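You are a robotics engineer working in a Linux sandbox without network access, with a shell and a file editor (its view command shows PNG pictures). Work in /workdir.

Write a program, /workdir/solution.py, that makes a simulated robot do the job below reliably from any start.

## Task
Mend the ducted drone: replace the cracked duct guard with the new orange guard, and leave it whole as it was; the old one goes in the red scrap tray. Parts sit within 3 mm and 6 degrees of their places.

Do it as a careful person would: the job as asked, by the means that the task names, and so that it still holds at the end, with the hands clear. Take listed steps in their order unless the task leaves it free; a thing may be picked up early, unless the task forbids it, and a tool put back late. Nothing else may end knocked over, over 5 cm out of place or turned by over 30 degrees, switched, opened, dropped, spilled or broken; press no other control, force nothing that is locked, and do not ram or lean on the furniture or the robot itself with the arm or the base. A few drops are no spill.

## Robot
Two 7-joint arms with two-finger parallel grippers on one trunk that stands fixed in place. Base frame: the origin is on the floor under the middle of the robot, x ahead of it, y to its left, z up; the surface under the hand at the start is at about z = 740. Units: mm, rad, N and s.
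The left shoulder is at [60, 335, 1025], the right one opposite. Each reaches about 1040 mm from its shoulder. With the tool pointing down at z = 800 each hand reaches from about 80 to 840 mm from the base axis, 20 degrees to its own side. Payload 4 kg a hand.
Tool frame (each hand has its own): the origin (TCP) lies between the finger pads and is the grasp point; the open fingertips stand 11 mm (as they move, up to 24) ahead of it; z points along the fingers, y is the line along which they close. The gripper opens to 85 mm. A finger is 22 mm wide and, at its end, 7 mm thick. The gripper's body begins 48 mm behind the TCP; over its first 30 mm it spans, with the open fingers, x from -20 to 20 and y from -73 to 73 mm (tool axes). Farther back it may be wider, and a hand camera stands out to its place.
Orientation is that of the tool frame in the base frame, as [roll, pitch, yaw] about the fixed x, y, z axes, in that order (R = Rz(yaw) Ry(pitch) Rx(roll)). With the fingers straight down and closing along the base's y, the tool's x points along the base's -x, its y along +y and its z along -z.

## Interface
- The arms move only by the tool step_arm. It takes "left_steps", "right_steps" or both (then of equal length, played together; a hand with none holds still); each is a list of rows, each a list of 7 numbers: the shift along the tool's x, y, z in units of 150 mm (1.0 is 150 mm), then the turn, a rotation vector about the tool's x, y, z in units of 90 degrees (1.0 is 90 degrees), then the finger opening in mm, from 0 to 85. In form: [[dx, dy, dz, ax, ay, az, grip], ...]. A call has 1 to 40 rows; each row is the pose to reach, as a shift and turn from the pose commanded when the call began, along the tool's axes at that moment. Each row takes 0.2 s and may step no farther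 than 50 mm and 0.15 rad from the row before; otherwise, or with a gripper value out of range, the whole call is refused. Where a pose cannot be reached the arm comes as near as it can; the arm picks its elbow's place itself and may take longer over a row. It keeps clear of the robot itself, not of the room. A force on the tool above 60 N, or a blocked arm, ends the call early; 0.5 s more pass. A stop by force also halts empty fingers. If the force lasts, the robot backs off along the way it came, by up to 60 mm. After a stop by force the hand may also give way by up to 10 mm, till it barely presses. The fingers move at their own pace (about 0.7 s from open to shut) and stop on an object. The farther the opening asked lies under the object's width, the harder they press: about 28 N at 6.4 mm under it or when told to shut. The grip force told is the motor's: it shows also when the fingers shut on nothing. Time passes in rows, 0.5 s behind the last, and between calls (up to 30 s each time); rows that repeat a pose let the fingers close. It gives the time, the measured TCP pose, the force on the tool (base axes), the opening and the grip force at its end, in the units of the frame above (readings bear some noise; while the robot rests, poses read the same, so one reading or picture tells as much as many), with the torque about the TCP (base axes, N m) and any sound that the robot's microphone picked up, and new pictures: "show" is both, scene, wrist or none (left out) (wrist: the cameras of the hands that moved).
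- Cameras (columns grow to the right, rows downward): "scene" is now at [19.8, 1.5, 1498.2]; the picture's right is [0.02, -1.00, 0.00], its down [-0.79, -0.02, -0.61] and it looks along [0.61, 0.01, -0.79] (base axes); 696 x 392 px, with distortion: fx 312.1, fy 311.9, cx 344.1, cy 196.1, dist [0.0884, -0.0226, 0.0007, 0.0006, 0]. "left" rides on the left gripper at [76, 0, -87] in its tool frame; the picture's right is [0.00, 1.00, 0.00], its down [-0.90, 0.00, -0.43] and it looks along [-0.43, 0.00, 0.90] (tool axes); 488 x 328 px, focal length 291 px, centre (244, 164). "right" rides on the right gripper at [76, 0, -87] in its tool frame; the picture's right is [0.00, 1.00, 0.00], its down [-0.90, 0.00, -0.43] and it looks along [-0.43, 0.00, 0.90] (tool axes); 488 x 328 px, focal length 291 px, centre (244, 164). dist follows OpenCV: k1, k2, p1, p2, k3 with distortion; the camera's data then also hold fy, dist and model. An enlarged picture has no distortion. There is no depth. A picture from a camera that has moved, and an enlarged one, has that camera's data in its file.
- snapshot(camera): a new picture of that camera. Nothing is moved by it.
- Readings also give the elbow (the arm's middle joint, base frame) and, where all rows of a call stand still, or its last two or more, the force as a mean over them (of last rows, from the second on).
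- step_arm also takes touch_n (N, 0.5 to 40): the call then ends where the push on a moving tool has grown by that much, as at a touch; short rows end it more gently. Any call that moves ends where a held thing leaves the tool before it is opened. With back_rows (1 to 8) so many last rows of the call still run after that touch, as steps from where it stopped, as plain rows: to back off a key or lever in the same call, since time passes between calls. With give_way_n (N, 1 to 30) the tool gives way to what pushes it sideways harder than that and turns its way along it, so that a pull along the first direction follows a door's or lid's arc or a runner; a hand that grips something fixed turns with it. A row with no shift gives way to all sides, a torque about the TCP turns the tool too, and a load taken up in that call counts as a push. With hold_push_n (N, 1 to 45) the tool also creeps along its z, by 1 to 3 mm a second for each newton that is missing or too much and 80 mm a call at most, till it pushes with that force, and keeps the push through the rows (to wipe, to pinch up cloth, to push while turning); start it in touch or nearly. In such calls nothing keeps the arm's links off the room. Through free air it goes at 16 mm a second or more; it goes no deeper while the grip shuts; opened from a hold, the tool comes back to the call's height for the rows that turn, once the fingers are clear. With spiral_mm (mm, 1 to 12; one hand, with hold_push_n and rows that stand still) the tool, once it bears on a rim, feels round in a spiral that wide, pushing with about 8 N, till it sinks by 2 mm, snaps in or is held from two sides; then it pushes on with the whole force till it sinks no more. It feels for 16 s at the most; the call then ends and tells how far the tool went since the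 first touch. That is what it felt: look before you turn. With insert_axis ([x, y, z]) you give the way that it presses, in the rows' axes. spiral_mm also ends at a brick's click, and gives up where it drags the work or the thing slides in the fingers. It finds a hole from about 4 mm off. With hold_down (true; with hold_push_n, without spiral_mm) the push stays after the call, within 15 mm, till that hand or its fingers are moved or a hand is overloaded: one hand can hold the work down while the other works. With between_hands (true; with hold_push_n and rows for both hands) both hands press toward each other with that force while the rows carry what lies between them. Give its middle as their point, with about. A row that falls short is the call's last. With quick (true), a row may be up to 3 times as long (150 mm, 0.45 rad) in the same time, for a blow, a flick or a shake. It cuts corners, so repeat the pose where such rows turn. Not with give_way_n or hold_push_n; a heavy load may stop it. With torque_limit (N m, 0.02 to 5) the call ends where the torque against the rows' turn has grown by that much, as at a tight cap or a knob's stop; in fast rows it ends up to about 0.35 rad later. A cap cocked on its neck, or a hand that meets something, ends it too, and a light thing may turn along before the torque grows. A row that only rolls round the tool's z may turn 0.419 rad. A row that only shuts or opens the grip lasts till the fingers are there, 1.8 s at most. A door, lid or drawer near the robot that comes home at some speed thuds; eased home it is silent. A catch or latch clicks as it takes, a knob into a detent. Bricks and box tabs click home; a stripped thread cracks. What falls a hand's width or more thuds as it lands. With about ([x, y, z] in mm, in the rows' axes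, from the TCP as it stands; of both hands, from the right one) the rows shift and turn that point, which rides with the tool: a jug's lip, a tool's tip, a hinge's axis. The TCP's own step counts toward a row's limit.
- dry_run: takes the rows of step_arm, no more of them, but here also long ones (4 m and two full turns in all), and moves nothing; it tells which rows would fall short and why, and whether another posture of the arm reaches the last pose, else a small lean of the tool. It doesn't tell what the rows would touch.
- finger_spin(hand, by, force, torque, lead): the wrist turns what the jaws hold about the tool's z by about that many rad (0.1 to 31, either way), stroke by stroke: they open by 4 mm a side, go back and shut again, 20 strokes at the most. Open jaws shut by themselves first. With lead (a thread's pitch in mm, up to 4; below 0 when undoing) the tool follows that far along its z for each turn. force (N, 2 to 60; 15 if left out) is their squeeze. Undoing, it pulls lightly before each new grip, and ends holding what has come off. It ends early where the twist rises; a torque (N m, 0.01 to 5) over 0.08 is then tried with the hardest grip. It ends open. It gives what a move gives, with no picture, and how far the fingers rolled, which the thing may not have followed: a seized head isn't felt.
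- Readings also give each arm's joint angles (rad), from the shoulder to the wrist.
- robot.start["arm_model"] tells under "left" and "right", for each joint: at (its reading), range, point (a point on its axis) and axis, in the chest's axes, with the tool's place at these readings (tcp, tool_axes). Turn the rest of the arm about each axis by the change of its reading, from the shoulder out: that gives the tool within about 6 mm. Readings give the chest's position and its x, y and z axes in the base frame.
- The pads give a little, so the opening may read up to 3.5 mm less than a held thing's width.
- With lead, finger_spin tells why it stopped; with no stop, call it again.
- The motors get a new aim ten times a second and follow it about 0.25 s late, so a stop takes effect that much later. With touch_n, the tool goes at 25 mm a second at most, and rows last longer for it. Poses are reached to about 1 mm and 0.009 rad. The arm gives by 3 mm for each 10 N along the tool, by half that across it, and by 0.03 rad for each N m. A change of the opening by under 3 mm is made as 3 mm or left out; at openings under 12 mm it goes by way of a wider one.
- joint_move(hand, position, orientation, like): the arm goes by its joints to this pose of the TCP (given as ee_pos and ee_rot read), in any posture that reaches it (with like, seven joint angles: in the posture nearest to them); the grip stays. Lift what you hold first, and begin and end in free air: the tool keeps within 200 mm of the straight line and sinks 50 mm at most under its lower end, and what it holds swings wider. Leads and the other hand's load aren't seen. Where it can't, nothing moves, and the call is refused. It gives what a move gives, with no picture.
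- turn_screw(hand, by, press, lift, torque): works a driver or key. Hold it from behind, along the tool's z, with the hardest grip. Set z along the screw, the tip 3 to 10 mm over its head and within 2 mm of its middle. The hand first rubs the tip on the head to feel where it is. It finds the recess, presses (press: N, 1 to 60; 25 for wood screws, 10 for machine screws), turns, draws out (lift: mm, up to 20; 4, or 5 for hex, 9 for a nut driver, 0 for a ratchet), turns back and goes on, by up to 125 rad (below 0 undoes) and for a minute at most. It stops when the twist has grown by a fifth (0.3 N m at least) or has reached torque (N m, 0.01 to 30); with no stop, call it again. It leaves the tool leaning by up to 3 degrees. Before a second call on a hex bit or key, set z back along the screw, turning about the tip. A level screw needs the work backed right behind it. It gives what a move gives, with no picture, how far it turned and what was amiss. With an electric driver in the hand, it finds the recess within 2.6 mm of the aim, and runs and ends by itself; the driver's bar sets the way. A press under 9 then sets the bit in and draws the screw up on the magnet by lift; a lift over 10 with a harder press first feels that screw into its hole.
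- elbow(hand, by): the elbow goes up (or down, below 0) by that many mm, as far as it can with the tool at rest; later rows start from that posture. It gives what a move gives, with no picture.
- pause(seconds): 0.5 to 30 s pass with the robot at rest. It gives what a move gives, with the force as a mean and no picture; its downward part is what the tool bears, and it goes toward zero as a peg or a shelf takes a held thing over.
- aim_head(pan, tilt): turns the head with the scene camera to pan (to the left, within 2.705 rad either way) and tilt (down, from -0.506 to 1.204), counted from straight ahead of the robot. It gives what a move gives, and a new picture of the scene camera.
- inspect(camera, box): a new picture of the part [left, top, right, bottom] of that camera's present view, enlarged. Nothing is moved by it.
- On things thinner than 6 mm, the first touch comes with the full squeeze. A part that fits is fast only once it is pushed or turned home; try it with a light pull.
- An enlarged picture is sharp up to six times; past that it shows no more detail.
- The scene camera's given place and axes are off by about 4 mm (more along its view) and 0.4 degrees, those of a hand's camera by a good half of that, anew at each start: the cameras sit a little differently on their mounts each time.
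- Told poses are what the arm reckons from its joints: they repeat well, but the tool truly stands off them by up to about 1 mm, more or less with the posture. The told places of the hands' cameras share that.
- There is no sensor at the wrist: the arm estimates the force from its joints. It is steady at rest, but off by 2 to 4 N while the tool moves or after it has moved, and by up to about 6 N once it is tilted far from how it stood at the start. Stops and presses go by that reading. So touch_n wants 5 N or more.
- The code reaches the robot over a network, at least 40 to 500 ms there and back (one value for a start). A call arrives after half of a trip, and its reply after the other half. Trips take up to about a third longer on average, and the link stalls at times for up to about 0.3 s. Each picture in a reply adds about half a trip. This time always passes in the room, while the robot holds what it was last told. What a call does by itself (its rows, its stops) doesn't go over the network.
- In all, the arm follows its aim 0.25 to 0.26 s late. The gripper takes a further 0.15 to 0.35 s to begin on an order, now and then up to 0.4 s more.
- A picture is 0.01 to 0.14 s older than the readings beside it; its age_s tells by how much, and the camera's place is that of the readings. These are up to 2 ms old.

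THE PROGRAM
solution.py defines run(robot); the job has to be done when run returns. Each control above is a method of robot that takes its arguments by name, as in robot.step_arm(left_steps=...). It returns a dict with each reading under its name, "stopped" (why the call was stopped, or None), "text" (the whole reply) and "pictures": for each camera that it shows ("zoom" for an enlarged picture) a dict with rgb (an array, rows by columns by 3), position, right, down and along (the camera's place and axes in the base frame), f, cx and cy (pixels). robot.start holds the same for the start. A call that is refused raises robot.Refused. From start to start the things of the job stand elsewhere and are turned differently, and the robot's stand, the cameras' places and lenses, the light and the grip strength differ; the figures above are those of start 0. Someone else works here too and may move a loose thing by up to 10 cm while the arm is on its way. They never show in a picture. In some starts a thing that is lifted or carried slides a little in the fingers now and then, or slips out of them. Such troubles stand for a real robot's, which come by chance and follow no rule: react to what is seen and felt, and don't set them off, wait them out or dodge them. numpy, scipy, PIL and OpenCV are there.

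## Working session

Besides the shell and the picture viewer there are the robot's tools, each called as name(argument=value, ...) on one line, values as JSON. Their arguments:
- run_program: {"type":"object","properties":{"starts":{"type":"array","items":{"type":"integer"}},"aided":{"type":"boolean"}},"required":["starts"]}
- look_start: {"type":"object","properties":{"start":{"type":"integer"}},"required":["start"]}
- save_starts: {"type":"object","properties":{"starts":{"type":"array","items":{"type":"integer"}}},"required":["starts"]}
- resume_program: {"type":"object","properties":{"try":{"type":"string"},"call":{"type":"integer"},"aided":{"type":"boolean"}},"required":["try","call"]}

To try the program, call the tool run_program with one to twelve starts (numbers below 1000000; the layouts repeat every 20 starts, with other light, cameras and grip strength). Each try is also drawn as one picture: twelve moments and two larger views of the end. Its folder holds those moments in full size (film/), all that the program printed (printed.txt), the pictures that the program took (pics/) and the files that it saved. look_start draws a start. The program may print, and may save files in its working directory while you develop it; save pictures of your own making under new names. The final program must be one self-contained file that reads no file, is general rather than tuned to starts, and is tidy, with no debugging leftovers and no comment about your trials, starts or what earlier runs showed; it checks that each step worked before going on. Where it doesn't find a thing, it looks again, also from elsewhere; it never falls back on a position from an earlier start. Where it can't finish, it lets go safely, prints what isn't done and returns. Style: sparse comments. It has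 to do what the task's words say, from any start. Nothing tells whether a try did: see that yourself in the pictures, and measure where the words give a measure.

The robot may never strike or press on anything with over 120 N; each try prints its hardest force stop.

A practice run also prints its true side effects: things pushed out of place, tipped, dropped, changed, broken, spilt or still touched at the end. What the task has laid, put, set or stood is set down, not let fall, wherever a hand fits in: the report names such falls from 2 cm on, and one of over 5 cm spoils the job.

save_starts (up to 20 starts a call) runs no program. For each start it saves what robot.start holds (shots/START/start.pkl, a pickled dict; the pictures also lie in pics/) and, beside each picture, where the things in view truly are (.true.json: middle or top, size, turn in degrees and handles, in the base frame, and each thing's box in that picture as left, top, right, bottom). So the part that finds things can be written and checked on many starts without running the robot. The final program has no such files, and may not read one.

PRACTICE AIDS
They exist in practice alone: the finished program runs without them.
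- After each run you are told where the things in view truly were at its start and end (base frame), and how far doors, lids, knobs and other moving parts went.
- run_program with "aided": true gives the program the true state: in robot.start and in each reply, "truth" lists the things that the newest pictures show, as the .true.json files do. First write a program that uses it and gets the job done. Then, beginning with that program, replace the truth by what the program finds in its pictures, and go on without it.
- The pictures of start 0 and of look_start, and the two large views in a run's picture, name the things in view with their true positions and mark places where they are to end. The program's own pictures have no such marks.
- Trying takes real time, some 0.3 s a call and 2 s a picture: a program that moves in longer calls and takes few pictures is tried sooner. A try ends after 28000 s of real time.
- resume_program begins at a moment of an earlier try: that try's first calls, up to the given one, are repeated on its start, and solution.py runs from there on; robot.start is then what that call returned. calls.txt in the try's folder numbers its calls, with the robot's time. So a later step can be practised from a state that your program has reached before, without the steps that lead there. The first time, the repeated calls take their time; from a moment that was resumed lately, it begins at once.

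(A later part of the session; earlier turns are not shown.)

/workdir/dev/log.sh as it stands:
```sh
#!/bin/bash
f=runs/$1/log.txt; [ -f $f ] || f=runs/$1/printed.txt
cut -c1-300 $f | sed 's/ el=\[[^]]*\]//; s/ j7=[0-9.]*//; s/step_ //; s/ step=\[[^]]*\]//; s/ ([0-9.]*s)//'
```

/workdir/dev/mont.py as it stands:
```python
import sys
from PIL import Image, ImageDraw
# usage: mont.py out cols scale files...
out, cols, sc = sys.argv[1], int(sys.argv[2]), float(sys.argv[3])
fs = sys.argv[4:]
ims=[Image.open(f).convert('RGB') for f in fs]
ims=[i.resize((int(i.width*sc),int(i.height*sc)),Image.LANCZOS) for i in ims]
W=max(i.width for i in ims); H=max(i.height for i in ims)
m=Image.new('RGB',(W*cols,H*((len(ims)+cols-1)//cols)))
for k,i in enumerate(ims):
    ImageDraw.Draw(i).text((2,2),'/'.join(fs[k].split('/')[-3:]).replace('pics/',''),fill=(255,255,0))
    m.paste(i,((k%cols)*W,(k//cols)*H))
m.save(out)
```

```bash
cd /workdir && dev/log.sh 020_start46 | grep -A42 "^DROP" | cut -c1-190 | sed 's/; the commanded.*//' | grep -v "^!!\|^Once\|== recover" | head -48; echo; dev/log.sh 020_start40 | grep -A22 "^DROP" | cut -c1-170 | grep " m[0-9]\|==\|reach" | grep -v recover
```

```text
DROP green propeller f=0.44 [-102.0, 71.0, 45.0]
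#67 t=104.3 l rows=5 p=[467.7, 111.6, 856.8] F=[1.7, -0.8, 0.1] op=11.9 gf=0.0 
#68 t=105.8 l rows=4 p=[467.0, 112.2, 886.6] F=[0.9, -0.9, -1.8] op=11.9 gf=0.1 
== search green propeller
== peer green propeller 
#69 t=107.5 l rows=5 p=[439.1, 112.1, 988.1] F=[1.8, -1.4, -0.8] op=85.3 gf=0.0 
   m29 @70 green propeller+0 q=0.79 [470.78, 112.03, 740.01, 29.97, 0.08] TRUE [467.0, 105.0] z=748.0 yaw=-90.0 tilt=0
== pick left green propeller
#71 t=117.3 l rows=15 p=[472.5, 106.3, 808.8] F=[-1.9, -5.3, 15.8] op=29.2 gf=2.9  heard: pop, pop
#72 t=119.1 l rows=3 p=[472.2, 109.7, 900.1] F=[0.7, -1.5, -0.3] op=26.5 gf=0.1 
#73 t=120.0 joint l rows=0 p=[470.5, 112.3, 910.6] F=[0.7, -1.0, -0.8] op=26.5 gf=0.0 
#74 t=122.2 l rows=8 p=[467.6, 112.4, 798.4] F=[-7.3, 0.4, 4.7] op=25.8 gf=0.0 
   m30 @75 green propeller+0 q=0.83 [468.0, 112.13, 745.8, 30.04, 0.39] TRUE [467.0, 105.0] z=748.0 yaw=-90.0 tilt=0
#76 t=126.1 l rows=1 p=[466.6, 112.0, 792.1] F=[-9.7, 2.2, 11.4] op=25.2 gf=0.1 
#77 t=127.0 l rows=1 p=[466.5, 111.8, 791.1] F=[-14.1, 2.9, 16.2] op=24.8 gf=0.0 
#78 t=127.8 l rows=1 p=[466.4, 111.4, 790.5] F=[-17.0, 4.3, 20.4] op=24.5 gf=0.1 
#79 t=128.6 l rows=1 p=[466.6, 111.4, 790.1] F=[-20.8, 3.9, 23.5] op=24.5 gf=0.0 
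#80 t=129.4 l rows=1 p=[466.6, 111.1, 790.2] F=[-22.2, 4.9, 23.8] op=24.1 gf=0.1 
#81 t=130.3 l rows=1 p=[466.8, 111.2, 790.0] F=[-22.8, 5.2, 23.8] op=24.1 gf=0.1 
#82 t=131.1 l rows=1 p=[467.1, 111.3, 790.1] F=[-22.1, 5.0, 23.7] op=24.1 gf=0.0 
#83 t=132.2 l rows=3 p=[467.1, 112.3, 791.6] F=[-2.8, 1.9, 4.8] op=25.5 gf=0.0 stopped in row 3 (left hand): the force on the tool changed by as much as was asked
#86 t=135.5 l rows=5 p=[464.5, 115.0, 792.3] F=[-3.7, 2.8, 1.3] op=36.4 gf=0.0 
#87 t=137.0 l rows=4 p=[467.9, 111.4, 819.1] F=[0.0, -1.5, -2.6] op=37.1 gf=0.1 
== search green propeller
== peer green propeller 
#88 t=139.4 l rows=9 p=[442.1, 110.0, 985.6] F=[2.0, 0.2, -2.1] op=85.3 gf=0.1 
   m31 @89 green propeller+0 q=0.78 [471.32, 111.98, 740.51, 29.85, 0.34] TRUE [468.0, 105.0] z=748.0 yaw=-90.0 tilt=0
== pick left green propeller
#90 t=149.4 l rows=15 p=[469.6, 113.0, 798.4] F=[-0.3, -1.1, 1.6] op=25.5 gf=0.1 
   m32 @91 green propeller+0 q=0.84 [468.34, 111.74, 745.94, 30.07, 0.38] TRUE [468.0, 105.0] z=748.0 yaw=-90.0 tilt=0
#92 t=153.2 l rows=1 p=[468.5, 111.1, 790.3] F=[-1.3, -1.0, 1.5] op=25.5 gf=0.0 
#93 t=154.7 l rows=3 p=[466.7, 111.3, 783.1] F=[-2.3, -1.1, 2.9] op=25.2 gf=0.0 stopped in row 3 (left hand): the force on the tool changed by as much as was asked
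#96 t=157.6 l rows=5 p=[464.2, 114.4, 783.6] F=[-3.9, 2.5, 1.0] op=36.4 gf=0.1 
#97 t=159.0 l rows=4 p=[468.5, 111.2, 813.3] F=[2.1, -1.0, -2.0] op=37.7 gf=0.1 

== search canopy
== peer canopy 
   m21 @35 canopy+0 q=0.68 [558.13, -20.66, 730.5, -178.14, 37.46] TRUE [514.0, -18.0] z=805.0 yaw=-90.0 tilt=0
== pick right canopy
!! Trouble in pick : the right arm does not reach far enough
Once more, as the right arm does not reach far enough
```

```bash
cd /workdir && for s in 45 55 42 43; do dev/log.sh 020_start$s | grep -A200 "^DROP" | grep " m[0-9]" | grep -v "drone+\|tilt=0$" | head -4 | cut -c1-150; done; pick(){ dev/log.sh 020_start$1 | grep " m[0-9]" | grep "$2" | sed -n "$3" | sed 's/ *m\([0-9]*\).*/\1/' | while read n; do printf "runs/020_start$1/m%03d.jpg " $n; done; }; python dev/mont.py /tmp/t.png 4 1 $(pick 45 tilt=108 1,2p) $(pick 55 tilt=180 1,2p) $(pick 42 "tilt=9[789]" 1,2p) $(dev/log.sh 020_start43 | grep -B14 -A8 -m1 "did not shut" | grep " m[0-9]" | sed 's/ *m\([0-9]*\).*/\1/' | tail -2 | while read n; do printf "runs/020_start43/m%03d.jpg " $n; done); dev/log.sh 020_start43 | grep -B12 -m1 "did not shut" | cut -c1-170
```

```text
   m21 @33 canopy+0 q=0.44 [479.78, 22.47, 751.03, 107.46, 12.87] TRUE [481.0, 25.0] z=732.0 yaw=-162.0 tilt=108
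   m22 @35 canopy+0 q=0.38 [671.03, 53.15, 743.67, -33.45, 0.12] TRUE [481.0, 25.0] z=732.0 yaw=-162.0 tilt=108
   m23 @36 canopy+0 q=0.47 [670.81, -44.23, 744.05, 44.69, 0.14] TRUE [481.0, 25.0] z=732.0 yaw=-162.0 tilt=108
   m24 @47 canopy+0 q=0.80 [711.97, 5.1, 701.25, 77.14, 21.74] TRUE [481.0, 25.0] z=732.0 yaw=-162.0 tilt=108
   m29 @62 white propeller+0 q=0.65 [533.74, -186.66, 769.08, -10.33, 1.41] TRUE [529.0, -191.0] z=769.0 yaw=-130.0 tilt=1
   m30 @62 white propeller+0 q=0.65 [533.74, -186.66, 769.08, -10.33, 1.41] TRUE [529.0, -191.0] z=769.0 yaw=-130.0 tilt=1
   m31 @62 white propeller+0 q=0.65 [533.74, -186.66, 769.08, -10.33, 1.41] TRUE [529.0, -191.0] z=769.0 yaw=-130.0 tilt=1
   m32 @62 white propeller+0 q=0.65 [533.74, -186.66, 769.08, -10.33, 1.41] TRUE [529.0, -191.0] z=769.0 yaw=-130.0 tilt=1
   m46 @141 green propeller+0 q=0.67 [730.11, -130.41, 775.79, -75.93, 18.49] TRUE [732.0, -139.0] z=769.0 yaw=-76.0 tilt=18
   m47 @143 green propeller+0 q=0.74 [728.76, -130.21, 780.72, -75.93, 18.64] TRUE [732.0, -139.0] z=769.0 yaw=-76.0 tilt=18
   m48 @145 green propeller+0 q=0.79 [729.35, -130.35, 779.01, -76.31, 18.1] TRUE [732.0, -139.0] z=769.0 yaw=-76.0 tilt=18
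   m49 @152 green propeller+0 q=0.71 [728.92, -131.6, 802.49, -76.46, 19.06] TRUE [732.0, -139.0] z=791.0 yaw=-76.0 tilt=19
   m26 @42 canopy+0 q=0.30 [550.5, 97.95, 751.5, -176.16, 34.39] TRUE [507.0, 98.0] z=803.0 yaw=-89.0 tilt=5
   m31 @55 canopy+0 q=0.00 [376.79, 118.91, 763.66, 0.23, 0.26] TRUE [377.0, 119.0] z=763.0 yaw=89.0 tilt=6
   m32 @55 canopy+0 q=0.00 [376.79, 118.91, 763.66, 0.23, 0.26] TRUE [377.0, 119.0] z=763.0 yaw=89.0 tilt=6
   m36 @78 canopy+0 q=0.64 [376.79, 118.57, 765.35, 0.78, 0.39] TRUE [375.0, 118.0] z=766.0 yaw=91.0 tilt=3
#117 t=227.1 l rows=5 p=[376.7, 47.3, 771.5] F=[-0.8, 0.0, 2.3] op=11.9 gf=36.9 
#118 t=229.1 l rows=5 p=[376.7, 47.3, 771.5] F=[-0.7, -0.3, 1.9] op=25.6 gf=0.1 
#119 t=230.3 l rows=3 p=[376.6, 48.2, 797.8] F=[-0.3, 0.3, -1.5] op=25.6 gf=0.0 
   m53 @120 white propeller+0 q=0.85 [376.65, 47.85, 739.53, 29.13, 0.12] TRUE [377.0, 41.0] z=740.0 yaw=-91.0 tilt=0
== pick left green propeller
#121 t=232.9 l rows=8 p=[524.2, 136.3, 852.5] F=[-0.9, -1.3, -0.2] op=25.6 gf=0.0 
   m54 @122 drone+4 q=0.52 [569.53, 91.36, 780.39, -0.08, 0.13] TRUE [570.0, 90.0] z=748.0 yaw=-90.0 tilt=0
   m55 @122 green propeller+0 q=0.10 [525.11, 135.51, 795.04, 30.49, 0.09] TRUE [542.0, 130.0] z=760.0 yaw=-119.0 tilt=127
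#123 t=234.4 l rows=2 p=[524.3, 136.4, 837.5] F=[-1.3, -0.3, 1.9] op=25.6 gf=0.0 
#124 t=235.6 l rows=3 p=[524.3, 136.2, 825.8] F=[-0.9, 0.3, 1.5] op=25.6 gf=0.1 
#125 t=236.4 l rows=1 p=[524.4, 136.2, 825.7] F=[-0.9, 0.4, 1.5] op=25.6 gf=0.1 
#126 t=238.6 l rows=6 p=[524.4, 136.2, 825.7] F=[-0.3, -0.1, 1.0] op=0.0 gf=29.8 
!! Trouble in pick : the fingers did not shut on the green propeller
```

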